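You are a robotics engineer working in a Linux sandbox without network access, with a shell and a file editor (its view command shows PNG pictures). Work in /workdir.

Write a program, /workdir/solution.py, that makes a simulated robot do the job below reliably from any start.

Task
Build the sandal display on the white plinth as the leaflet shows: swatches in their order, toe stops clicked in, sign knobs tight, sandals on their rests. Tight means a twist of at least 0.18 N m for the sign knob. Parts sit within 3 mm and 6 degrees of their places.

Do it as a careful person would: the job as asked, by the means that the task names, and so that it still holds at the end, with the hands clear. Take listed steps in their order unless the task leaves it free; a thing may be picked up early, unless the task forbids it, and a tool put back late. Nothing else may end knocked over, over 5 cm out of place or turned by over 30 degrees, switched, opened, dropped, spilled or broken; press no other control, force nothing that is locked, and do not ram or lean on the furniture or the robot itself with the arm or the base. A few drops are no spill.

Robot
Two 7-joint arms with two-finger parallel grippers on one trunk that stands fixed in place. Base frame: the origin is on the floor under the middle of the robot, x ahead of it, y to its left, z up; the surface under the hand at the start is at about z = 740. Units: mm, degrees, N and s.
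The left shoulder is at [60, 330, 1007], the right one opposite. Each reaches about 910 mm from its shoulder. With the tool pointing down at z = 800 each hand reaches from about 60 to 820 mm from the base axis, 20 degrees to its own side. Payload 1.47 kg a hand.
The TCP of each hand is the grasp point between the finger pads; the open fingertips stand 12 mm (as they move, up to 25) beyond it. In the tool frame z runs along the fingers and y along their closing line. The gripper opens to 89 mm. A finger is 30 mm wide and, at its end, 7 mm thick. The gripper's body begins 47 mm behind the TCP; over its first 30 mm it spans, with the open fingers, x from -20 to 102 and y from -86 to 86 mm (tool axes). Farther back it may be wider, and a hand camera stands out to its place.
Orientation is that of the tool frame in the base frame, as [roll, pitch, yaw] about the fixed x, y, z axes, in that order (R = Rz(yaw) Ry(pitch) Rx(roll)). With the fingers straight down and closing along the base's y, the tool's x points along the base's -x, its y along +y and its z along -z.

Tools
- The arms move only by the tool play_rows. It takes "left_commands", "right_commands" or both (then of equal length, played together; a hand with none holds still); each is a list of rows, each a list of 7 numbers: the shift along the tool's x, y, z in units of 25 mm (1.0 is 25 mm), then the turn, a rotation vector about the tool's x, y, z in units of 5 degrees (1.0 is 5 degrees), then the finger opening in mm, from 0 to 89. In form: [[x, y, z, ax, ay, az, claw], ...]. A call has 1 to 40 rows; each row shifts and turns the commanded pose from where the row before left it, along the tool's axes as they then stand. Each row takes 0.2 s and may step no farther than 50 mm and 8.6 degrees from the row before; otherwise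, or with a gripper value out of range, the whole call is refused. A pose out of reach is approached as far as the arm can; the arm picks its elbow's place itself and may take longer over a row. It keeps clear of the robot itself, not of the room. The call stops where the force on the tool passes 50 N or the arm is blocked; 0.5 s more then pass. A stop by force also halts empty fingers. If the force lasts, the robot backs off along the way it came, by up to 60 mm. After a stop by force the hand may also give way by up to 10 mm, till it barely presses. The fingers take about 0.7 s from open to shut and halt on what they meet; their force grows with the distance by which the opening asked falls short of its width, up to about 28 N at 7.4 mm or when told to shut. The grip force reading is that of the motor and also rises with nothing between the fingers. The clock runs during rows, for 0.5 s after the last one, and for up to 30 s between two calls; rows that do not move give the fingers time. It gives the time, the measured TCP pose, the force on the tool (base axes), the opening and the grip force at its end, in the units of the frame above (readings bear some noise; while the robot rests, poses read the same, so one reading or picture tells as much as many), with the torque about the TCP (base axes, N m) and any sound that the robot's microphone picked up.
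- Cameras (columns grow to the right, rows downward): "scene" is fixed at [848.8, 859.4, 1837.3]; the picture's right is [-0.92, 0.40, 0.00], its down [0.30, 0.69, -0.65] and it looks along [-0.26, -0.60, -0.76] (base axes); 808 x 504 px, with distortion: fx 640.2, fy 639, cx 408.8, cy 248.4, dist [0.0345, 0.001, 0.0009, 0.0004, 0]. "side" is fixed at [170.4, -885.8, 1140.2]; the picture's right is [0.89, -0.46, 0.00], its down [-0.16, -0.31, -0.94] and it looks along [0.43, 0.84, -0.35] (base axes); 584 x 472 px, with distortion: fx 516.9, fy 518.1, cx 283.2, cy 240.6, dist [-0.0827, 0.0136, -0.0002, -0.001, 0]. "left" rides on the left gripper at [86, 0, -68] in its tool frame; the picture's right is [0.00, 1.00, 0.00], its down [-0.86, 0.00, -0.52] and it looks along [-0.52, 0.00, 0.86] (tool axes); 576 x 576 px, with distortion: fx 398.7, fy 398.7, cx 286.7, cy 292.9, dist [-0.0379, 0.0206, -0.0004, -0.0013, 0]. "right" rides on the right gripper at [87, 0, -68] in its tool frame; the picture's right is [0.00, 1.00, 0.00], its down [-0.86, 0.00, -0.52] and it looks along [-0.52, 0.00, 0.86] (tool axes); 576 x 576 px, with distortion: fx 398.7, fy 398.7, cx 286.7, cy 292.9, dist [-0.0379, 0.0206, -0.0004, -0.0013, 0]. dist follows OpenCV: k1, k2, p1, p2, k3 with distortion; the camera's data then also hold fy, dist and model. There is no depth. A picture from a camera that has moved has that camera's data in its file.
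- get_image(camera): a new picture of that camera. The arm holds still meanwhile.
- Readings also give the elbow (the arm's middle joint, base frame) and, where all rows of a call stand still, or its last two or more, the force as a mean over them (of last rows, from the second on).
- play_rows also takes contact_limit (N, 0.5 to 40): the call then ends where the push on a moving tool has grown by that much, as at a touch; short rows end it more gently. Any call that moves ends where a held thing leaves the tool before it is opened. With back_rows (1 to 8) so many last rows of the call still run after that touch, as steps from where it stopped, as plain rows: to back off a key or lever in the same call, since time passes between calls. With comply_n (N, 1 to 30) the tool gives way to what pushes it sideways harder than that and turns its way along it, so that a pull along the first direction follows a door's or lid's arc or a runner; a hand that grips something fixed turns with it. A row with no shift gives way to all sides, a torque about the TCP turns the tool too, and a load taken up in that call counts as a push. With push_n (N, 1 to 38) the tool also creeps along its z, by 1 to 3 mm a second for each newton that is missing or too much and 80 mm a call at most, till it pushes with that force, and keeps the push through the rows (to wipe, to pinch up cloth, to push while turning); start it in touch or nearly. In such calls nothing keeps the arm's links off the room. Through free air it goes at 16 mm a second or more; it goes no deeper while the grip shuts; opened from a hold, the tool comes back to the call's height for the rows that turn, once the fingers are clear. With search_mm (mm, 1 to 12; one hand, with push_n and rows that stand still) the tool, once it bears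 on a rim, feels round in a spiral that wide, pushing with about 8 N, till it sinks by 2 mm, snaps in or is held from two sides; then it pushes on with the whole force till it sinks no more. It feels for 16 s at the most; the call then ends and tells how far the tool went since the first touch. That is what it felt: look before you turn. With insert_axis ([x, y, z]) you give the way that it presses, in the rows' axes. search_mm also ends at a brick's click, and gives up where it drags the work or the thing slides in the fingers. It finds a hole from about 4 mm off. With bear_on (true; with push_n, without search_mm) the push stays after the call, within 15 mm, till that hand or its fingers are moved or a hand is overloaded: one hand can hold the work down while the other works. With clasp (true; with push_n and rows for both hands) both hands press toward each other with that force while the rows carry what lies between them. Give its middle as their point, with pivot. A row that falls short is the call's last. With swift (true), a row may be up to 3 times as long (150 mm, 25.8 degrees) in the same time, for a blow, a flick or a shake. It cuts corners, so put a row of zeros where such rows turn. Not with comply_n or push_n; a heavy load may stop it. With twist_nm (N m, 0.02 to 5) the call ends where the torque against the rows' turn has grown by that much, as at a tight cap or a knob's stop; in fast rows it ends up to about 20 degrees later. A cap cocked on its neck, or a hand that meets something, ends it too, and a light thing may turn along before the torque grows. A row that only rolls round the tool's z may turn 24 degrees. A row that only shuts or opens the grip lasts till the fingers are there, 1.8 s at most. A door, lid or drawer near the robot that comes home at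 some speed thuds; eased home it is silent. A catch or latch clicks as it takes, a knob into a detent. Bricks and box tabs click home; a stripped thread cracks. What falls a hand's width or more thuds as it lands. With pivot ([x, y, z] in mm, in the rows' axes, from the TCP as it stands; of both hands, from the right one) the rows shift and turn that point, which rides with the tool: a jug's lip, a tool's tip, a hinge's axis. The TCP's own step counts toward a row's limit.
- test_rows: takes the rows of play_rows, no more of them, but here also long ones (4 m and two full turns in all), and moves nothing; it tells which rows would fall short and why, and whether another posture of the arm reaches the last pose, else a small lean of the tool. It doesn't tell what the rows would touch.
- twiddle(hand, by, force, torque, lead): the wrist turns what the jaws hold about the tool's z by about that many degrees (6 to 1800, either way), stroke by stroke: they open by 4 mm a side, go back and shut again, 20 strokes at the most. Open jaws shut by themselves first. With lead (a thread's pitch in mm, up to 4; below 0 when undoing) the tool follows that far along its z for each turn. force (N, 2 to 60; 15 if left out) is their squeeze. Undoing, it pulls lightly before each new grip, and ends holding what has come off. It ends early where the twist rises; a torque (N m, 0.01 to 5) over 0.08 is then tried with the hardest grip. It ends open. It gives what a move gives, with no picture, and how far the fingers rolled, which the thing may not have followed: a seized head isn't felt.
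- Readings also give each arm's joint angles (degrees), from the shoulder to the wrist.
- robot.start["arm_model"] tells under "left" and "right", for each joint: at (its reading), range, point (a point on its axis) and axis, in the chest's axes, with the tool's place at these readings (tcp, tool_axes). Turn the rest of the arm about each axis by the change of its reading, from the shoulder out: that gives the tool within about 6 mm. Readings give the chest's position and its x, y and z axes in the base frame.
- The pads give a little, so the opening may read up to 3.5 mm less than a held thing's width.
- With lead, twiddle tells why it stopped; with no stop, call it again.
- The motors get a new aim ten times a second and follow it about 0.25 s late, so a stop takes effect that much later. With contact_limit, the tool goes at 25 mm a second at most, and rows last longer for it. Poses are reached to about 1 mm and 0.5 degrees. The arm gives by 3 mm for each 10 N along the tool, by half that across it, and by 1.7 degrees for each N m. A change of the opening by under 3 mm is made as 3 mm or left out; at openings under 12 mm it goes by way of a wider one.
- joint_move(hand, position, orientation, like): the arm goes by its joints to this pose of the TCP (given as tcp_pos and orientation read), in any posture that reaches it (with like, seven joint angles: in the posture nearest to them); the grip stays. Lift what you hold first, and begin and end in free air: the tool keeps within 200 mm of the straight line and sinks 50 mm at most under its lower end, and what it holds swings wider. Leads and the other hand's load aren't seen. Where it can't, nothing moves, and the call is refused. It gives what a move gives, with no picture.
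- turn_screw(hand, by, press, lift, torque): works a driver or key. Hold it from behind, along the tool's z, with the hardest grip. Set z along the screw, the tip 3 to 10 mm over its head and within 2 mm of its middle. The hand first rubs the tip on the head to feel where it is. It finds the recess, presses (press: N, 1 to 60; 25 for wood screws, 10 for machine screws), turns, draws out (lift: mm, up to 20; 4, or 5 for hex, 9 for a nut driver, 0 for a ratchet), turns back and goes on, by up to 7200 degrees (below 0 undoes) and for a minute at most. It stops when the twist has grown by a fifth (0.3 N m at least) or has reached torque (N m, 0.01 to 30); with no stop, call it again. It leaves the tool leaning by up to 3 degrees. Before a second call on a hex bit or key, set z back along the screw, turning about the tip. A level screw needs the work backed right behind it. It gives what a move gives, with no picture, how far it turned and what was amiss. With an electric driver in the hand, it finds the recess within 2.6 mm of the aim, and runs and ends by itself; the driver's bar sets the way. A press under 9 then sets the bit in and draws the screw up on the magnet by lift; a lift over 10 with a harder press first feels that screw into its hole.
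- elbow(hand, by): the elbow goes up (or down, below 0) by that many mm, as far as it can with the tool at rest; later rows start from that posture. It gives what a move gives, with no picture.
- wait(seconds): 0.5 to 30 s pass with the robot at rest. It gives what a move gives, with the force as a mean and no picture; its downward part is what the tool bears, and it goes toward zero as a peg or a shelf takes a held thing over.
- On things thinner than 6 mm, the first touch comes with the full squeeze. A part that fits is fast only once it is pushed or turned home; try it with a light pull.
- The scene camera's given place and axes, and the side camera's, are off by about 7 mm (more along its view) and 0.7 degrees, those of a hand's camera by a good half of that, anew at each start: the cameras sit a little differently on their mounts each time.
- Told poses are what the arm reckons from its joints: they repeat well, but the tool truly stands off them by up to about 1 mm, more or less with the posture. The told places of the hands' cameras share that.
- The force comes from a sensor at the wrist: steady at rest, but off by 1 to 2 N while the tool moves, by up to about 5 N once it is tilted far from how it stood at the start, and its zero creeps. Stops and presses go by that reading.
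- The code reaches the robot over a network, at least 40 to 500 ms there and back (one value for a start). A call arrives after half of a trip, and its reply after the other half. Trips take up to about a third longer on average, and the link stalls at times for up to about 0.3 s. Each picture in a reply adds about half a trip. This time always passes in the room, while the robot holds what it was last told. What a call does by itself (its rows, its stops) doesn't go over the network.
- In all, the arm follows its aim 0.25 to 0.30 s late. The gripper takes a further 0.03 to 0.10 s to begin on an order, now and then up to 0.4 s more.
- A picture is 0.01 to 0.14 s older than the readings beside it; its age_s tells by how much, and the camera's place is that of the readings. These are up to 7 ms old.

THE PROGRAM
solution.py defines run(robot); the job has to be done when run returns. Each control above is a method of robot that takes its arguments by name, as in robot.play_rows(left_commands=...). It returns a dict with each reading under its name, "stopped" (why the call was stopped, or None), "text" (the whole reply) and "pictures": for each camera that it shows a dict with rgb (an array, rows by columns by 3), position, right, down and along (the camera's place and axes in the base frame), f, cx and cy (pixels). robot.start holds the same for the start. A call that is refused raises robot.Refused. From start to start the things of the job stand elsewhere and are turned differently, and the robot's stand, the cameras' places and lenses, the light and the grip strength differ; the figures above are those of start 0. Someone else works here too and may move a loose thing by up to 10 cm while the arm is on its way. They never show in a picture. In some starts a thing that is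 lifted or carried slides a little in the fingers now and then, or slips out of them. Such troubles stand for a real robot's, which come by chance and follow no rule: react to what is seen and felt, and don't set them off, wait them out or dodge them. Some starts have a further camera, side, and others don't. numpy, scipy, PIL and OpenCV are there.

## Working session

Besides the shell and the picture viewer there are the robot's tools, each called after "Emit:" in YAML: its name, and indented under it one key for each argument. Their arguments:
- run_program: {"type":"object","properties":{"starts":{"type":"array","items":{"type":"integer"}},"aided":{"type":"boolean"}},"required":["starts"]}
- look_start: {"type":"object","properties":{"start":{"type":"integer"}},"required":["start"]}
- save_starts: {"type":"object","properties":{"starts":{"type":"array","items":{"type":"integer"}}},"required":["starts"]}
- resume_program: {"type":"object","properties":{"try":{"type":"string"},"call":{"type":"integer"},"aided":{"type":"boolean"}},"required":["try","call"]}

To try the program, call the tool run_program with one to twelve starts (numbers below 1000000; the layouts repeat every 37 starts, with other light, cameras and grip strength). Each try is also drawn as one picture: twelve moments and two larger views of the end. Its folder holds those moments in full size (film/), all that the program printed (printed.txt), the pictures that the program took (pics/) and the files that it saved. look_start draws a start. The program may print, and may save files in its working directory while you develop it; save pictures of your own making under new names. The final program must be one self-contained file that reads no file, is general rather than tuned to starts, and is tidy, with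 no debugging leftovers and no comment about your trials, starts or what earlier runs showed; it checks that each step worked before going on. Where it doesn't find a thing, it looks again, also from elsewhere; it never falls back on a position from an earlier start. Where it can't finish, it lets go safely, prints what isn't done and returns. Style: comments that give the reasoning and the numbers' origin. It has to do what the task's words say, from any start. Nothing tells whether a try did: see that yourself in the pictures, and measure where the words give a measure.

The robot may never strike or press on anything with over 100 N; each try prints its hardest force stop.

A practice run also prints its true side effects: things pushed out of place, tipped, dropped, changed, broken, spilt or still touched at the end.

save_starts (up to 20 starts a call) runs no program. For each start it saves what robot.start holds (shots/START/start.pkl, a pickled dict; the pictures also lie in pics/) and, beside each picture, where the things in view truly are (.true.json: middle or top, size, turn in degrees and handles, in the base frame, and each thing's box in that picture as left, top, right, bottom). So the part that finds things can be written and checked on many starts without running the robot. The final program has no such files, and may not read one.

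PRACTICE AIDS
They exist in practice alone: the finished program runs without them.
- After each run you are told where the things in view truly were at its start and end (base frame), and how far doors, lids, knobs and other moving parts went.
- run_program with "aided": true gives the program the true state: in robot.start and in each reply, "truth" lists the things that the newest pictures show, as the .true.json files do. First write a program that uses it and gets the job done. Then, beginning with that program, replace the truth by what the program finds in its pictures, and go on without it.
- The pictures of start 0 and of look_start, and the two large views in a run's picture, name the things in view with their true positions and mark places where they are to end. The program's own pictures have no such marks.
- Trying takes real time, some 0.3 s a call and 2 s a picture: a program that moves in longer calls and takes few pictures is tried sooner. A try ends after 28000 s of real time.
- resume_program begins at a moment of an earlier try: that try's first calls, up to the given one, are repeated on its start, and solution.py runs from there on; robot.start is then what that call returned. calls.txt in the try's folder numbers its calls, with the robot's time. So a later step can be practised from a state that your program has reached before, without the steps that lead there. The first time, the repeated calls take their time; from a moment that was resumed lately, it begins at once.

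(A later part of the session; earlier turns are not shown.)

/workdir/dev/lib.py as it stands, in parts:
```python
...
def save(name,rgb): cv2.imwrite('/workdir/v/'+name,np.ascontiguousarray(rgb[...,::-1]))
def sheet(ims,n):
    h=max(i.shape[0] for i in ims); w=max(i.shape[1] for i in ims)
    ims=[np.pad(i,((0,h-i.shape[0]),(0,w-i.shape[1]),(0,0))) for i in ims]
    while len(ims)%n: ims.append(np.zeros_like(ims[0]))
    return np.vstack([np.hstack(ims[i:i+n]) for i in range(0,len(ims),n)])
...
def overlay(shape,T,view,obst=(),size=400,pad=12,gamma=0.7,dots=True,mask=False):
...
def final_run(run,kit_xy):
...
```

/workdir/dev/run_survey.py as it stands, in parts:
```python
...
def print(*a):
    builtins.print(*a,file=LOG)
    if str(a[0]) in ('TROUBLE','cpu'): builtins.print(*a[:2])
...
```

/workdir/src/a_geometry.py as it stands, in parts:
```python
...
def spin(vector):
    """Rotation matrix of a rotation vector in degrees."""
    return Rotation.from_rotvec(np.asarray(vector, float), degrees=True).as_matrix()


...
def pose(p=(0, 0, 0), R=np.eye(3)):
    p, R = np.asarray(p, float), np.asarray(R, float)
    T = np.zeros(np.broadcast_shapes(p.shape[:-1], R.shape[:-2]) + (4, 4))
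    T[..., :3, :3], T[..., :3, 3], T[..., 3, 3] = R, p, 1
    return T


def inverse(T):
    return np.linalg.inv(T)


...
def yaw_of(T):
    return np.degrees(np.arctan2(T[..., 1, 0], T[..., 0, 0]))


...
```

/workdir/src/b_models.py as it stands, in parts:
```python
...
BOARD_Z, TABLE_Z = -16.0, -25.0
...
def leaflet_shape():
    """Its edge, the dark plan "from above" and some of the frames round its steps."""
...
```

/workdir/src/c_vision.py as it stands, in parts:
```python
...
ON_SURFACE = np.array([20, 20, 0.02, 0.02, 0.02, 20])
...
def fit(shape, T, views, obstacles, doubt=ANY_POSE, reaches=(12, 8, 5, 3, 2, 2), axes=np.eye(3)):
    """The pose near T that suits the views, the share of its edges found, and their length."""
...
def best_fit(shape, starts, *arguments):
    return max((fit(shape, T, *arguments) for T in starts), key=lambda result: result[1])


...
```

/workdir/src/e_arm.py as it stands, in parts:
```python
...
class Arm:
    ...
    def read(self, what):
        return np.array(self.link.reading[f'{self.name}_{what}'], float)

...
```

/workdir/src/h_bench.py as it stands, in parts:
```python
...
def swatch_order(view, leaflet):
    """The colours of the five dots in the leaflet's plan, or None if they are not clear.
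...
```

Emit:
run_program:
  starts: [355,356,357,358,359,360,361,362,363,364]
  aided: false

```text
start 355: the program ran to its end; ended at 1571 s after 886 calls; force stops 0; side effects: none; picture: runs/047_start355/film.png
truly, at the start (base frame, mm): yellow leather swatch middle [603.0, -95.0, 761.0], turned 90.0 degrees; black leather swatch middle [570.0, -253.0, 761.0], turned -26.0 degrees; green leather swatch middle [622.0, -359.0, 752.0], turned -9.0 degrees; red leather swatch middle [632.0, -199.0, 761.0], turned 141.0 degrees; blue leather swatch middle [404.0, -376.0, 752.0], turned -153.0 degrees; ticket holder middle [302.0, -310.0, 762.0], turned -90.0 degrees; display ticket middle [303.0, 502.0, 773.0], turned -90.0 degrees; short post middle [465.0, 505.0, 787.0], turned 90.0 degrees; shoe rest middle [414.0, 420.0, 781.0], turned -180.0 degrees; sign pole middle [520.0, 505.0, 853.0], turned 90.0 degrees; chalk two-strap sandal middle [415.0, 315.0, 774.0], turned -180.0 degrees; long post middle [465.0, -315.0, 802.0], turned 90.0 degrees; shoe rest middle [414.0, -230.0, 781.0], turned -180.0 degrees; sign pole middle [520.0, -315.0, 853.0], turned 90.0 degrees; chalk two-strap sandal middle [415.0, -125.0, 774.0], turned -180.0 degrees; display sign middle [603.0, 400.0, 777.0], turned -90.0 degrees
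truly, at the end (base frame, mm): yellow leather swatch middle [320.0, 219.0, 769.0], turned 93.0 degrees; black leather swatch middle [367.0, 218.0, 769.0], turned -25.0 degrees; green leather swatch middle [413.0, 217.0, 769.0], turned -2.0 degrees; red leather swatch middle [458.0, 218.0, 769.0], turned 144.0 degrees; blue leather swatch middle [505.0, 218.0, 769.0], turned -141.0 degrees; ticket holder middle [314.0, -19.0, 770.0], turned -90.0 degrees; display ticket middle [314.0, -19.0, 793.0], turned -90.0 degrees; short post middle [444.0, 145.0, 802.0], turned 90.0 degrees; shoe rest middle [422.0, 146.0, 839.0], turned -180.0 degrees; sign pole middle [584.0, 213.0, 867.0], turned 88.0 degrees; chalk two-strap sandal middle [438.0, 146.0, 872.0], turned -180.0 degrees; long post middle [444.0, 45.0, 817.0], turned 90.0 degrees; shoe rest middle [421.0, 45.0, 869.0], turned -180.0 degrees; sign pole middle [584.0, -23.0, 867.0], turned 88.0 degrees; chalk two-strap sandal middle [436.0, 45.0, 902.0], turned -180.0 degrees; display sign middle [584.0, 95.0, 928.0], turned -90.0 degrees
The left sign knob is tight, at 0.25 N m after 6.1 turns.
The right sign knob is tight, at 0.28 N m after 6.2 turns.
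The sandal display is built.

start 356: the program ran to its end; ended at 1996 s after 1168 calls; force stops 0; side effects: none; picture: runs/047_start356/film.png
truly, at the start (base frame, mm): yellow leather swatch middle [712.0, -298.0, 761.0], turned -90.0 degrees; black leather swatch middle [718.0, -515.0, 761.0], turned 171.0 degrees; green leather swatch middle [822.0, -383.0, 753.0], turned -89.0 degrees; red leather swatch middle [768.0, -283.0, 761.0], turned 15.0 degrees; blue leather swatch middle [781.0, -445.0, 761.0], turned -25.0 degrees; ticket holder middle [496.0, -495.0, 762.0], turned 30.0 degrees; display ticket middle [453.0, 302.0, 773.0], turned -90.0 degrees; short post middle [615.0, 305.0, 787.0], turned 90.0 degrees; shoe rest middle [564.0, 220.0, 781.0], turned -180.0 degrees; sign pole middle [670.0, 305.0, 853.0], turned 90.0 degrees; chalk two-strap sandal middle [565.0, 116.0, 774.0], turned -180.0 degrees; long post middle [615.0, -515.0, 802.0], turned 90.0 degrees; shoe rest middle [564.0, -430.0, 781.0], turned -180.0 degrees; sign pole middle [670.0, -515.0, 853.0], turned 90.0 degrees; chalk two-strap sandal middle [565.0, -325.0, 774.0], turned -180.0 degrees; display sign middle [753.0, 200.0, 777.0], turned -90.0 degrees
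truly, at the end (base frame, mm): yellow leather swatch middle [470.0, 17.0, 769.0], turned -88.0 degrees; black leather swatch middle [516.0, 17.0, 769.0], turned -176.0 degrees; green leather swatch middle [563.0, 17.0, 769.0], turned -94.0 degrees; red leather swatch middle [608.0, 17.0, 769.0], turned 12.0 degrees; blue leather swatch middle [655.0, 17.0, 769.0], turned -20.0 degrees; ticket holder middle [463.0, -220.0, 770.0], turned 90.0 degrees; display ticket middle [464.0, -220.0, 793.0], turned -90.0 degrees; short post middle [594.0, -55.0, 802.0], turned 90.0 degrees; shoe rest middle [572.0, -55.0, 839.0], turned -180.0 degrees; sign pole middle [734.0, 13.0, 867.0], turned 88.0 degrees; chalk two-strap sandal middle [588.0, -54.0, 872.0], turned -180.0 degrees; long post middle [594.0, -155.0, 817.0], turned 90.0 degrees; shoe rest middle [571.0, -156.0, 869.0], turned 180.0 degrees; sign pole middle [735.0, -223.0, 867.0], turned 88.0 degrees; chalk two-strap sandal middle [588.0, -157.0, 902.0], turned -180.0 degrees; display sign middle [735.0, -104.0, 928.0], turned -90.0 degrees
Setback: the black swatch is not where it was.
The left sign knob is tight, at 0.24 N m after 6.2 turns.
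The right sign knob is tight, at 0.26 N m after 6.1 turns.
The sandal display is built.

start 357: the program ran to its end; ended at 195 s after 112 calls; force stops 0; side effects: none; picture: runs/047_start357/film.png
truly, at the start (base frame, mm): yellow leather swatch middle [681.0, -179.0, 761.0], turned -172.0 degrees; black leather swatch middle [733.0, -393.0, 761.0], turned -102.0 degrees; green leather swatch middle [692.0, -259.0, 761.0], turned 3.0 degrees; red leather swatch middle [666.0, -431.0, 761.0], turned -104.0 degrees; blue leather swatch middle [703.0, -307.0, 761.0], turned 90.0 degrees; ticket holder middle [417.0, -476.0, 752.0], turned 178.0 degrees; display ticket middle [403.0, 402.0, 773.0], turned -90.0 degrees; short post middle [565.0, 405.0, 787.0], turned 90.0 degrees; shoe rest middle [514.0, 320.0, 781.0], turned -180.0 degrees; sign pole middle [620.0, 405.0, 853.0], turned 90.0 degrees; chalk two-strap sandal middle [515.0, 216.0, 774.0], turned -180.0 degrees; long post middle [565.0, -415.0, 802.0], turned 90.0 degrees; shoe rest middle [514.0, -330.0, 781.0], turned -180.0 degrees; sign pole middle [620.0, -415.0, 853.0], turned 90.0 degrees; chalk two-strap sandal middle [515.0, -225.0, 774.0], turned -180.0 degrees; display sign middle [703.0, 300.0, 777.0], turned -90.0 degrees
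truly, at the end (base frame, mm): yellow leather swatch middle [681.0, -179.0, 761.0], turned -172.0 degrees; black leather swatch middle [733.0, -393.0, 761.0], turned -102.0 degrees; green leather swatch middle [692.0, -259.0, 761.0], turned 3.0 degrees; red leather swatch middle [666.0, -431.0, 761.0], turned -104.0 degrees; blue leather swatch middle [703.0, -307.0, 761.0], turned 90.0 degrees; ticket holder middle [417.0, -476.0, 752.0], turned 178.0 degrees; display ticket middle [403.0, 402.0, 773.0], turned -90.0 degrees; short post middle [565.0, 405.0, 787.0], turned 90.0 degrees; shoe rest middle [514.0, 320.0, 781.0], turned -180.0 degrees; sign pole middle [620.0, 405.0, 853.0], turned 90.0 degrees; chalk two-strap sandal middle [515.0, 216.0, 774.0], turned -180.0 degrees; long post middle [565.0, -415.0, 802.0], turned 90.0 degrees; shoe rest middle [514.0, -330.0, 781.0], turned -180.0 degrees; sign pole middle [620.0, -415.0, 853.0], turned 90.0 degrees; chalk two-strap sandal middle [515.0, -225.0, 774.0], turned -180.0 degrees; display sign middle [703.0, 300.0, 777.0], turned -90.0 degrees
Stopped: the leaflet could not be read. Not done: finding the plinth and the parts, and reading the leaflet, swatch 1 of 5, swatch 2 of 5, swatch 3 of 5, swatch 4 of 5, swatch 5 of 5, ticket holder, ticket, left post, right post, left shoe rest, right shoe rest, left toe stop, right toe stop, left sign pole, right sign pole, sign, left sign knob, right sign knob, left sandal, right sandal, seeing that no jolt has tipped the ticket.

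start 358: the program ran to its end; ended at 1748 s after 1104 calls; force stops 0; side effects: none; picture: runs/047_start358/film.png
truly, at the start (base frame, mm): yellow leather swatch middle [730.0, 200.0, 761.0], turned -95.0 degrees; black leather swatch middle [703.0, -263.0, 761.0], turned 90.0 degrees; green leather swatch middle [667.0, -106.0, 761.0], turned -153.0 degrees; red leather swatch middle [721.0, -304.0, 761.0], turned 168.0 degrees; blue leather swatch middle [703.0, -207.0, 761.0], turned 90.0 degrees; ticket holder middle [369.0, -324.0, 761.0], turned 9.0 degrees; display ticket middle [403.0, 502.0, 773.0], turned -90.0 degrees; short post middle [565.0, 505.0, 787.0], turned 90.0 degrees; shoe rest middle [514.0, 420.0, 781.0], turned -180.0 degrees; sign pole middle [620.0, 505.0, 853.0], turned 90.0 degrees; chalk two-strap sandal middle [515.0, 316.0, 774.0], turned -180.0 degrees; long post middle [565.0, -315.0, 802.0], turned 90.0 degrees; shoe rest middle [514.0, -230.0, 781.0], turned -180.0 degrees; sign pole middle [620.0, -315.0, 853.0], turned 90.0 degrees; chalk two-strap sandal middle [515.0, -125.0, 774.0], turned -180.0 degrees; display sign middle [703.0, 400.0, 777.0], turned -90.0 degrees
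truly, at the end (base frame, mm): yellow leather swatch middle [420.0, 218.0, 769.0], turned -96.0 degrees; black leather swatch middle [467.0, 218.0, 769.0], turned 87.0 degrees; green leather swatch middle [512.0, 218.0, 769.0], turned -165.0 degrees; red leather swatch middle [559.0, 219.0, 769.0], turned 145.0 degrees; blue leather swatch middle [603.0, 218.0, 769.0], turned 97.0 degrees; ticket holder middle [413.0, -19.0, 770.0], turned -90.0 degrees; display ticket middle [413.0, -19.0, 793.0], turned -90.0 degrees; short post middle [544.0, 146.0, 802.0], turned 90.0 degrees; shoe rest middle [522.0, 145.0, 839.0], turned -180.0 degrees; sign pole middle [684.0, 213.0, 867.0], turned 88.0 degrees; chalk two-strap sandal middle [538.0, 145.0, 872.0], turned 179.0 degrees; long post middle [544.0, 46.0, 817.0], turned 90.0 degrees; shoe rest middle [521.0, 46.0, 869.0], turned -180.0 degrees; sign pole middle [684.0, -23.0, 867.0], turned 87.0 degrees; chalk two-strap sandal middle [538.0, 47.0, 902.0], turned 180.0 degrees; display sign middle [684.0, 94.0, 928.0], turned -90.0 degrees
The left sign knob is tight, at 0.26 N m after 6.2 turns.
The right sign knob is tight, at 0.25 N m after 6.2 turns.
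The sandal display is built.

start 359: the program ran to its end; ended at 1275 s after 736 calls; force stops 0; side effects: display stop long on the floor; picture: runs/047_start359/film.png
truly, at the start (base frame, mm): yellow leather swatch middle [713.0, -146.0, 761.0], turned 40.0 degrees; black leather swatch middle [513.0, -350.0, 761.0], turned -167.0 degrees; green leather swatch middle [799.0, -400.0, 756.0], turned 9.0 degrees; red leather swatch middle [801.0, -264.0, 755.0], turned 9.0 degrees; blue leather swatch middle [784.0, -317.0, 761.0], turned -6.0 degrees; ticket holder middle [432.0, -381.0, 762.0], turned -125.0 degrees; display ticket middle [453.0, 452.0, 773.0], turned -90.0 degrees; short post middle [615.0, 455.0, 787.0], turned 90.0 degrees; shoe rest middle [564.0, 370.0, 781.0], turned -180.0 degrees; sign pole middle [670.0, 455.0, 853.0], turned 90.0 degrees; chalk two-strap sandal middle [565.0, 266.0, 774.0], turned -180.0 degrees; long post middle [615.0, -365.0, 802.0], turned 90.0 degrees; shoe rest middle [564.0, -280.0, 781.0], turned -180.0 degrees; sign pole middle [670.0, -365.0, 853.0], turned 90.0 degrees; chalk two-strap sandal middle [565.0, -175.0, 774.0], turned -180.0 degrees; display sign middle [753.0, 350.0, 777.0], turned -90.0 degrees
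truly, at the end (base frame, mm): yellow leather swatch middle [470.0, 168.0, 769.0], turned 36.0 degrees; black leather swatch middle [516.0, 168.0, 769.0], turned -173.0 degrees; green leather swatch middle [562.0, 169.0, 769.0], turned 50.0 degrees; red leather swatch middle [608.0, 168.0, 769.0], turned 68.0 degrees; blue leather swatch middle [654.0, 169.0, 769.0], turned 43.0 degrees; ticket holder middle [463.0, -68.0, 770.0], turned -90.0 degrees; display ticket middle [463.0, -68.0, 793.0], turned -90.0 degrees; short post middle [594.0, 95.0, 802.0], turned 90.0 degrees; shoe rest middle [572.0, 95.0, 839.0], turned -180.0 degrees; sign pole middle [670.0, 455.0, 853.0], turned 90.0 degrees; chalk two-strap sandal middle [566.0, 266.0, 774.0], turned -180.0 degrees; long post middle [594.0, -5.0, 817.0], turned 90.0 degrees; shoe rest middle [571.0, -5.0, 869.0], turned -180.0 degrees; sign pole middle [670.0, -365.0, 853.0], turned 90.0 degrees; chalk two-strap sandal middle [566.0, -175.0, 774.0], turned -180.0 degrees; display sign middle [753.0, 350.0, 777.0], turned -90.0 degrees
Setback: the right arm did not get there: stopped in row 14 (right hand): the held thing left the tool; the commanded pose is now the measured one.
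Setback: the right toe stop was not found.
Setback: the right toe stop was not found.
Stopped: the right toe stop was not found. Not done: right toe stop, left sign pole, right sign pole, sign, left sign knob, right sign knob, left sandal, right sandal, seeing that no jolt has tipped the ticket.

start 360: the program ran to its end; ended at 1645 s after 1034 calls; force stops 0; side effects: none; picture: runs/047_start360/film.png
truly, at the start (base frame, mm): yellow leather swatch middle [626.0, -251.0, 761.0], turned -157.0 degrees; black leather swatch middle [618.0, -339.0, 761.0], turned 150.0 degrees; green leather swatch middle [697.0, -197.0, 756.0], turned 78.0 degrees; red leather swatch middle [621.0, -427.0, 753.0], turned -4.0 degrees; blue leather swatch middle [700.0, -243.0, 752.0], turned -98.0 degrees; ticket holder middle [333.0, -421.0, 752.0], turned 155.0 degrees; display ticket middle [353.0, 452.0, 773.0], turned -90.0 degrees; short post middle [515.0, 455.0, 787.0], turned 90.0 degrees; shoe rest middle [464.0, 370.0, 781.0], turned -180.0 degrees; sign pole middle [570.0, 455.0, 853.0], turned 90.0 degrees; chalk two-strap sandal middle [465.0, 266.0, 774.0], turned -180.0 degrees; long post middle [515.0, -365.0, 802.0], turned 90.0 degrees; shoe rest middle [464.0, -280.0, 781.0], turned -180.0 degrees; sign pole middle [570.0, -365.0, 853.0], turned 90.0 degrees; chalk two-strap sandal middle [465.0, -175.0, 774.0], turned -180.0 degrees; display sign middle [653.0, 350.0, 777.0], turned -90.0 degrees
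truly, at the end (base frame, mm): yellow leather swatch middle [370.0, 167.0, 769.0], turned -154.0 degrees; black leather swatch middle [416.0, 167.0, 769.0], turned 138.0 degrees; green leather swatch middle [463.0, 167.0, 769.0], turned 110.0 degrees; red leather swatch middle [508.0, 167.0, 769.0], turned 74.0 degrees; blue leather swatch middle [554.0, 167.0, 769.0], turned -101.0 degrees; ticket holder middle [363.0, -70.0, 770.0], turned -90.0 degrees; display ticket middle [362.0, -70.0, 793.0], turned -90.0 degrees; short post middle [494.0, 95.0, 802.0], turned 90.0 degrees; shoe rest middle [472.0, 96.0, 839.0], turned 180.0 degrees; sign pole middle [634.0, 163.0, 867.0], turned 88.0 degrees; chalk two-strap sandal middle [488.0, 96.0, 872.0], turned 180.0 degrees; long post middle [494.0, -5.0, 817.0], turned 90.0 degrees; shoe rest middle [471.0, -5.0, 869.0], turned 180.0 degrees; sign pole middle [634.0, -74.0, 867.0], turned 88.0 degrees; chalk two-strap sandal middle [488.0, -6.0, 902.0], turned 180.0 degrees; display sign middle [633.0, 45.0, 928.0], turned -90.0 degrees
The left sign knob is tight, at 0.24 N m after 6.1 turns.
The right sign knob is tight, at 0.29 N m after 6.2 turns.
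Setback: the right arm did not get there: stopped in row 7 (right hand): the held thing left the tool; the commanded pose is now the measured one.
The sandal display is built.

start 361: the program ran to its end; ended at 1686 s after 1130 calls; force stops 0; side effects: none; picture: runs/047_start361/film.png
truly, at the start (base frame, mm): yellow leather swatch middle [696.0, -273.0, 761.0], turned -79.0 degrees; black leather swatch middle [749.0, -455.0, 752.0], turned 80.0 degrees; green leather swatch middle [688.0, -409.0, 761.0], turned 3.0 degrees; red leather swatch middle [613.0, -510.0, 752.0], turned -117.0 degrees; blue leather swatch middle [751.0, -393.0, 755.0], turned 15.0 degrees; ticket holder middle [384.0, -484.0, 762.0], turned 68.0 degrees; display ticket middle [403.0, 352.0, 773.0], turned -90.0 degrees; short post middle [565.0, 355.0, 787.0], turned 90.0 degrees; shoe rest middle [514.0, 270.0, 781.0], turned -180.0 degrees; sign pole middle [620.0, 355.0, 853.0], turned 90.0 degrees; chalk two-strap sandal middle [515.0, 166.0, 774.0], turned -180.0 degrees; long post middle [565.0, -465.0, 802.0], turned 90.0 degrees; shoe rest middle [482.0, -406.0, 772.0], turned -176.0 degrees; sign pole middle [620.0, -465.0, 853.0], turned 90.0 degrees; chalk two-strap sandal middle [515.0, -275.0, 774.0], turned -180.0 degrees; display sign middle [703.0, 250.0, 777.0], turned -90.0 degrees
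truly, at the end (base frame, mm): yellow leather swatch middle [420.0, 67.0, 769.0], turned -69.0 degrees; black leather swatch middle [467.0, 67.0, 769.0], turned 95.0 degrees; green leather swatch middle [512.0, 67.0, 769.0], turned -4.0 degrees; red leather swatch middle [559.0, 68.0, 769.0], turned -116.0 degrees; blue leather swatch middle [605.0, 68.0, 769.0], turned 25.0 degrees; ticket holder middle [413.0, -170.0, 770.0], turned 89.0 degrees; display ticket middle [414.0, -169.0, 793.0], turned -90.0 degrees; short post middle [544.0, -5.0, 802.0], turned 90.0 degrees; shoe rest middle [522.0, -6.0, 839.0], turned 180.0 degrees; sign pole middle [684.0, 64.0, 868.0], turned 88.0 degrees; chalk two-strap sandal middle [537.0, -5.0, 872.0], turned 180.0 degrees; long post middle [544.0, -105.0, 817.0], turned 90.0 degrees; shoe rest middle [521.0, -106.0, 869.0], turned 180.0 degrees; sign pole middle [684.0, -174.0, 868.0], turned 88.0 degrees; chalk two-strap sandal middle [537.0, -107.0, 902.0], turned -180.0 degrees; display sign middle [685.0, -55.0, 928.0], turned -90.0 degrees
Setback: the right shoe rest is not where it was.
The left sign knob is tight, at 0.24 N m after 6.4 turns.
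The right sign knob is tight, at 0.25 N m after 6.2 turns.
The sandal display is built.

start 362: the program ran to its end; ended at 1587 s after 976 calls; force stops 0; side effects: none; picture: runs/047_start362/film.png
truly, at the start (base frame, mm): yellow leather swatch middle [750.0, -391.0, 752.0], turned -6.0 degrees; black leather swatch middle [660.0, -289.0, 761.0], turned -26.0 degrees; green leather swatch middle [703.0, -301.0, 761.0], turned 90.0 degrees; red leather swatch middle [717.0, -485.0, 761.0], turned 66.0 degrees; blue leather swatch middle [712.0, -239.0, 761.0], turned 86.0 degrees; ticket holder middle [402.0, -460.0, 762.0], turned -90.0 degrees; display ticket middle [403.0, 352.0, 773.0], turned -90.0 degrees; short post middle [565.0, 355.0, 787.0], turned 90.0 degrees; shoe rest middle [514.0, 270.0, 781.0], turned -180.0 degrees; sign pole middle [620.0, 355.0, 853.0], turned 90.0 degrees; chalk two-strap sandal middle [515.0, 166.0, 774.0], turned -180.0 degrees; long post middle [565.0, -465.0, 802.0], turned 90.0 degrees; shoe rest middle [514.0, -380.0, 781.0], turned -180.0 degrees; sign pole middle [620.0, -465.0, 853.0], turned 90.0 degrees; chalk two-strap sandal middle [515.0, -275.0, 774.0], turned -180.0 degrees; display sign middle [703.0, 250.0, 777.0], turned -90.0 degrees
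truly, at the end (base frame, mm): yellow leather swatch middle [420.0, 69.0, 769.0], turned -7.0 degrees; black leather swatch middle [466.0, 68.0, 769.0], turned -21.0 degrees; green leather swatch middle [512.0, 68.0, 769.0], turned 86.0 degrees; red leather swatch middle [559.0, 67.0, 769.0], turned 67.0 degrees; blue leather swatch middle [604.0, 68.0, 769.0], turned 80.0 degrees; ticket holder middle [413.0, -169.0, 770.0], turned -90.0 degrees; display ticket middle [412.0, -170.0, 793.0], turned -90.0 degrees; short post middle [544.0, -5.0, 802.0], turned 90.0 degrees; shoe rest middle [522.0, -5.0, 839.0], turned 180.0 degrees; sign pole middle [684.0, 63.0, 867.0], turned 88.0 degrees; chalk two-strap sandal middle [538.0, -4.0, 872.0], turned 180.0 degrees; long post middle [544.0, -105.0, 817.0], turned 90.0 degrees; shoe rest middle [521.0, -104.0, 869.0], turned 180.0 degrees; sign pole middle [684.0, -173.0, 867.0], turned 87.0 degrees; chalk two-strap sandal middle [536.0, -103.0, 902.0], turned -179.0 degrees; display sign middle [684.0, -55.0, 928.0], turned -90.0 degrees
The left sign knob is tight, at 0.26 N m after 6.4 turns.
The right sign knob is tight, at 0.24 N m after 6.1 turns.
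The sandal display is built.

start 363: the program ran to its end; ended at 2262 s after 1495 calls; force stops 0; side effects: none; picture: runs/047_start363/film.png
truly, at the start (base frame, mm): yellow leather swatch middle [779.0, -234.0, 761.0], turned -105.0 degrees; black leather swatch middle [710.0, -357.0, 761.0], turned 51.0 degrees; green leather swatch middle [759.0, -188.0, 761.0], turned -144.0 degrees; red leather swatch middle [620.0, -410.0, 752.0], turned -117.0 degrees; blue leather swatch middle [725.0, -240.0, 761.0], turned -76.0 degrees; ticket holder middle [536.0, -422.0, 752.0], turned -180.0 degrees; display ticket middle [453.0, 452.0, 773.0], turned -90.0 degrees; short post middle [615.0, 455.0, 787.0], turned 90.0 degrees; shoe rest middle [564.0, 370.0, 781.0], turned -180.0 degrees; sign pole middle [670.0, 455.0, 853.0], turned 90.0 degrees; chalk two-strap sandal middle [565.0, 266.0, 774.0], turned -180.0 degrees; long post middle [615.0, -365.0, 802.0], turned 90.0 degrees; shoe rest middle [564.0, -280.0, 781.0], turned -180.0 degrees; sign pole middle [670.0, -365.0, 853.0], turned 90.0 degrees; chalk two-strap sandal middle [573.0, -175.0, 774.0], turned 171.0 degrees; display sign middle [753.0, 350.0, 777.0], turned -90.0 degrees
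truly, at the end (base frame, mm): yellow leather swatch middle [471.0, 168.0, 769.0], turned -91.0 degrees; black leather swatch middle [516.0, 169.0, 769.0], turned 51.0 degrees; green leather swatch middle [562.0, 169.0, 769.0], turned -128.0 degrees; red leather swatch middle [608.0, 168.0, 769.0], turned 111.0 degrees; blue leather swatch middle [654.0, 168.0, 769.0], turned -79.0 degrees; ticket holder middle [463.0, -68.0, 770.0], turned -90.0 degrees; display ticket middle [464.0, -68.0, 793.0], turned -90.0 degrees; short post middle [594.0, 95.0, 802.0], turned 90.0 degrees; shoe rest middle [572.0, 95.0, 839.0], turned 180.0 degrees; sign pole middle [734.0, 163.0, 867.0], turned 87.0 degrees; chalk two-strap sandal middle [588.0, 95.0, 872.0], turned -180.0 degrees; long post middle [594.0, -5.0, 817.0], turned 90.0 degrees; shoe rest middle [571.0, -4.0, 869.0], turned -180.0 degrees; sign pole middle [734.0, -73.0, 867.0], turned 177.0 degrees; chalk two-strap sandal middle [587.0, -4.0, 902.0], turned -179.0 degrees; display sign middle [735.0, 44.0, 928.0], turned -90.0 degrees
Setback: the right arm did not get there: stopped in row 18 (right hand): the held thing left the tool; the commanded pose is now the measured one.
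The left sign knob is tight, at 0.26 N m after 6.1 turns.
The right sign knob is tight, at 0.20 N m after 6.7 turns.
The sandal display is built.

start 364: the program ran to its end; ended at 1599 s after 1046 calls; force stops 0; side effects: none; picture: runs/047_start364/film.png
truly, at the start (base frame, mm): yellow leather swatch middle [697.0, -434.0, 761.0], turned 35.0 degrees; black leather swatch middle [750.0, -430.0, 756.0], turned 69.0 degrees; green leather swatch middle [764.0, -539.0, 753.0], turned 92.0 degrees; red leather swatch middle [749.0, -484.0, 752.0], turned 141.0 degrees; blue leather swatch middle [727.0, -202.0, 761.0], turned 171.0 degrees; ticket holder middle [375.0, -573.0, 752.0], turned -20.0 degrees; display ticket middle [403.0, 302.0, 773.0], turned -90.0 degrees; short post middle [565.0, 305.0, 787.0], turned 90.0 degrees; shoe rest middle [514.0, 220.0, 781.0], turned -180.0 degrees; sign pole middle [620.0, 305.0, 853.0], turned 90.0 degrees; chalk two-strap sandal middle [505.0, 99.0, 774.0], turned -1.0 degrees; long post middle [565.0, -515.0, 802.0], turned 90.0 degrees; shoe rest middle [514.0, -430.0, 781.0], turned -180.0 degrees; sign pole middle [620.0, -515.0, 853.0], turned 90.0 degrees; chalk two-strap sandal middle [548.0, -336.0, 774.0], turned 7.0 degrees; display sign middle [703.0, 200.0, 777.0], turned -90.0 degrees
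truly, at the end (base frame, mm): yellow leather swatch middle [420.0, 18.0, 769.0], turned 34.0 degrees; black leather swatch middle [466.0, 19.0, 769.0], turned 81.0 degrees; green leather swatch middle [512.0, 19.0, 769.0], turned 157.0 degrees; red leather swatch middle [558.0, 19.0, 769.0], turned 145.0 degrees; blue leather swatch middle [604.0, 18.0, 769.0], turned 175.0 degrees; ticket holder middle [413.0, -218.0, 770.0], turned 90.0 degrees; display ticket middle [413.0, -217.0, 793.0], turned -90.0 degrees; short post middle [544.0, -55.0, 802.0], turned 90.0 degrees; shoe rest middle [522.0, -54.0, 839.0], turned -180.0 degrees; sign pole middle [684.0, 13.0, 867.0], turned 88.0 degrees; chalk two-strap sandal middle [537.0, -55.0, 872.0], turned 179.0 degrees; long post middle [544.0, -155.0, 817.0], turned 90.0 degrees; shoe rest middle [521.0, -155.0, 869.0], turned -180.0 degrees; sign pole middle [685.0, -222.0, 867.0], turned 88.0 degrees; chalk two-strap sandal middle [538.0, -155.0, 902.0], turned -180.0 degrees; display sign middle [685.0, -105.0, 928.0], turned -90.0 degrees
The left sign knob is tight, at 0.25 N m after 6.2 turns.
The right sign knob is tight, at 0.24 N m after 6.3 turns.
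The sandal display is built.
```

```bash
cd /workdir && ls runs/047_start357/pics/*.png | tail -14 | xargs -n1 basename | tr '\n' ' '; cat /tmp/pics.py; python /tmp/pics.py 047_start357 85 115 430
```

```text
067_right.png 071_right.png 082_right.png 085_right.png 089_right.png 094_right.png 097_right.png 101_right.png 106_right.png 110_right.png 117_left.png 121_left.png 128_right.png 131_right.png exec(open('/workdir/dev/lib.py').read())
run,a,b=sys.argv[1],int(sys.argv[2]),int(sys.argv[3]); size=int(sys.argv[4]) if len(sys.argv)>4 else 320
f=sorted(glob.glob('/workdir/runs/%s/pics/*.png'%run),key=lambda p:int(os.path.basename(p).split('_')[0]))
f=f[a:b or None]
ims=[label(cv2.resize(((cv2.imread(p)[...,::-1]/255.)**0.7*255).astype(np.uint8),(size,size),interpolation=cv2.INTER_AREA),os.path.basename(p)) for p in f]
save('s.png',sheet(ims,max(1,1600//size)))Traceback (most recent call last):
  File "/tmp/pics.py", line 6, in <module>
    save('s.png',sheet(ims,max(1,1600//size)))
                 ~~~~~^^^^^^^^^^^^^^^^^^^^^^^
  File "<string>", line 7, in sheet
ValueError: max() iterable argument is empty
```

```bash
cd /workdir && python /tmp/pics.py 047_start357 -6 0 500
```

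```text
(no output)
```

View /workdir/v/s.png

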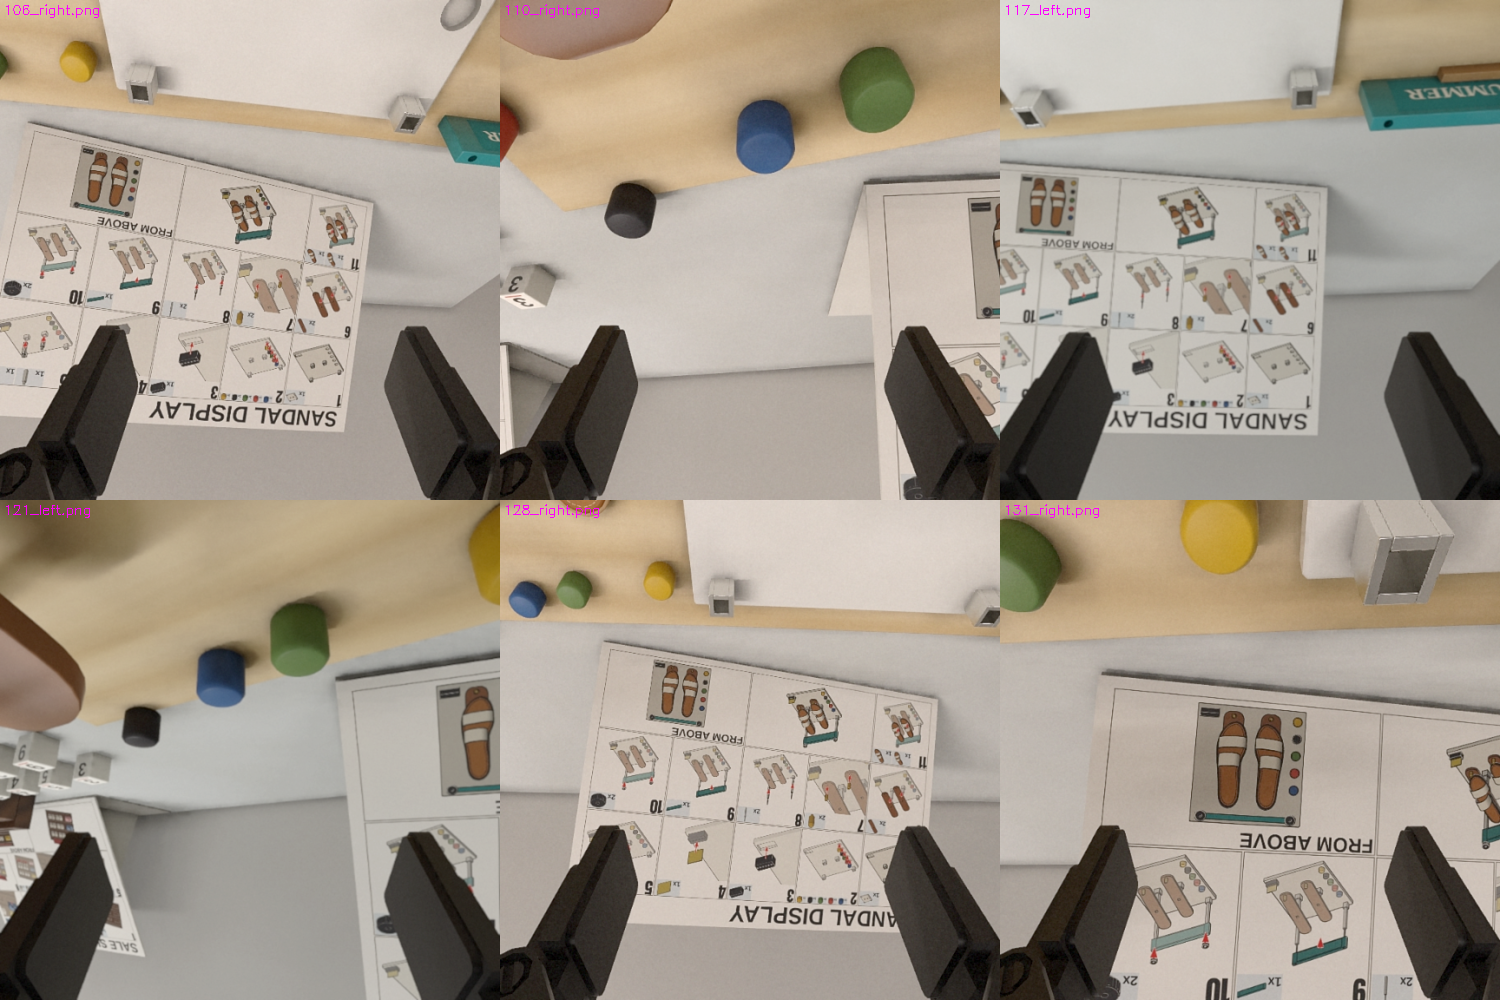

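```bash
cd /workdir && cat > /tmp/l357.py <<'E'
exec(open('/workdir/dev/lib.py').read())
kit,V=final_run('047_start357',(545,-5))
shape=leaflet_shape(); views=[]; ims=[]
for wide,close in ((106,110),(117,121),(128,131)):
    views.append(V(wide))
    starts = [kit @ pose((x, 0, TABLE_Z + 3), spin(Z * yaw)) for x in range(205, 311, 15) for yaw in range(-12, 13, 4)]
    T,s,l = best_fit(shape, starts, views, (), ON_SURFACE, (12, 7, 3))
    print('a',(inverse(kit)@T)[:3,3],yaw_of(T),s,l)
    starts = [T @ pose(Y * aside) for aside in range(-240, 241, 6)]
    R=[fit(shape,P,views,(),ON_SURFACE,(5,3)) for P in starts]
    R.sort(key=lambda r:-r[1])
    for r in R[:12:2]: print('  b',(inverse(kit)@r[0])[:3,3],round(yaw_of(r[0]),1),round(r[1],2),round(r[2]))
    T=R[0][0]
    T, share, l = fit(shape, T, views, (), (9, 9, 2, 1, 2, 5), (6, 4, 3, 2, 2))
    print('c',(inverse(kit)@T)[:3,3],yaw_of(T),share,l)
    ims.append(overlay(shape,T,views[-1],(),520))
    v=V(close); P,s,l=fit(shape, T, [v], (), (2, 2, 1, 0.3, 0.3, 0.3), (6, 4, 3, 2, 2)); print('d',s,l,swatch_order(v,P))
    ims.append(overlay(shape,P,v,(),520))
save('s.png',sheet(ims[::2]+ims[1::2],3))
E
python /tmp/l357.py
```

```text
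kit [545.09  -4.54 764.74] [0.8 0.8 0.7 0.8 0.9 0.8 0.7 0.4 0.8 0.5 0.5 0.8 0.7 0.8 0.9 0.8 0.8 0.8 0.5 0.8 0.5 0.6]
a [264.9   1.8 -22. ] -10.019060118749762 0.42731588349502714 3659.531806016187
  b [256.68 -48.1  -22.  ] -10.5 0.74 3672
  b [256.96 -45.93 -22.  ] -10.5 0.64 3693
  b [ 242.37 -125.17  -22.  ] -10.4 0.61 3082
  b [257.91 -39.22 -22.  ] -10.3 0.56 3726
  b [254.84 -56.49 -22.  ] -10.3 0.52 3590
  b [ 236.16 -158.52  -22.  ] -10.2 0.51 2800
c [256.07 -47.92 -21.45] -10.581919789088204 0.7446983684886265 3683.2471351090658
d 0.6577594073645675 1007.9219831308143 None
a [265.16   1.78 -22.  ] -10.111996665206302 0.39686946720766564 7335.5653185489755
  b [256.55 -48.54 -22.  ] -10.5 0.71 6876
  b [256.94 -46.46 -22.  ] -10.5 0.61 6928
  b [ 241.75 -128.65  -22.  ] -10.4 0.58 5449
  b [258.09 -39.15 -22.  ] -10.4 0.53 7026
  b [254.95 -56.55 -22.  ] -10.4 0.49 6736
  b [ 240.75 -134.05  -22.  ] -10.4 0.49 5334
c [256.13 -48.45 -21.6 ] -10.41735499977196 0.709176012671485 6880.265640682689
d 0.6416696801539481 1273.0941369508064 None
a [265.19   1.94 -22.  ] -10.192455815155665 0.42565440345728517 10504.159241030491
  b [256.43 -48.19 -22.  ] -10.4 0.69 10353
  b [ 227.54 -205.36  -22.  ] -10.3 0.58 7243
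  b [ 241.7  -128.33  -22.  ] -10.4 0.55 9279
  b [257.99 -38.99 -22.  ] -10.4 0.53 10462
  b [254.8  -56.68 -22.  ] -10.4 0.5 10235
  b [251.43 -75.04 -22.  ] -10.4 0.49 9922
c [255.71 -47.86 -21.31] -10.447042579462574 0.7051739634870714 10364.274256838045
d 0.8016642843331363 2275.5956137060807 ['blue', 'red', 'green', 'black', 'yellow']
```

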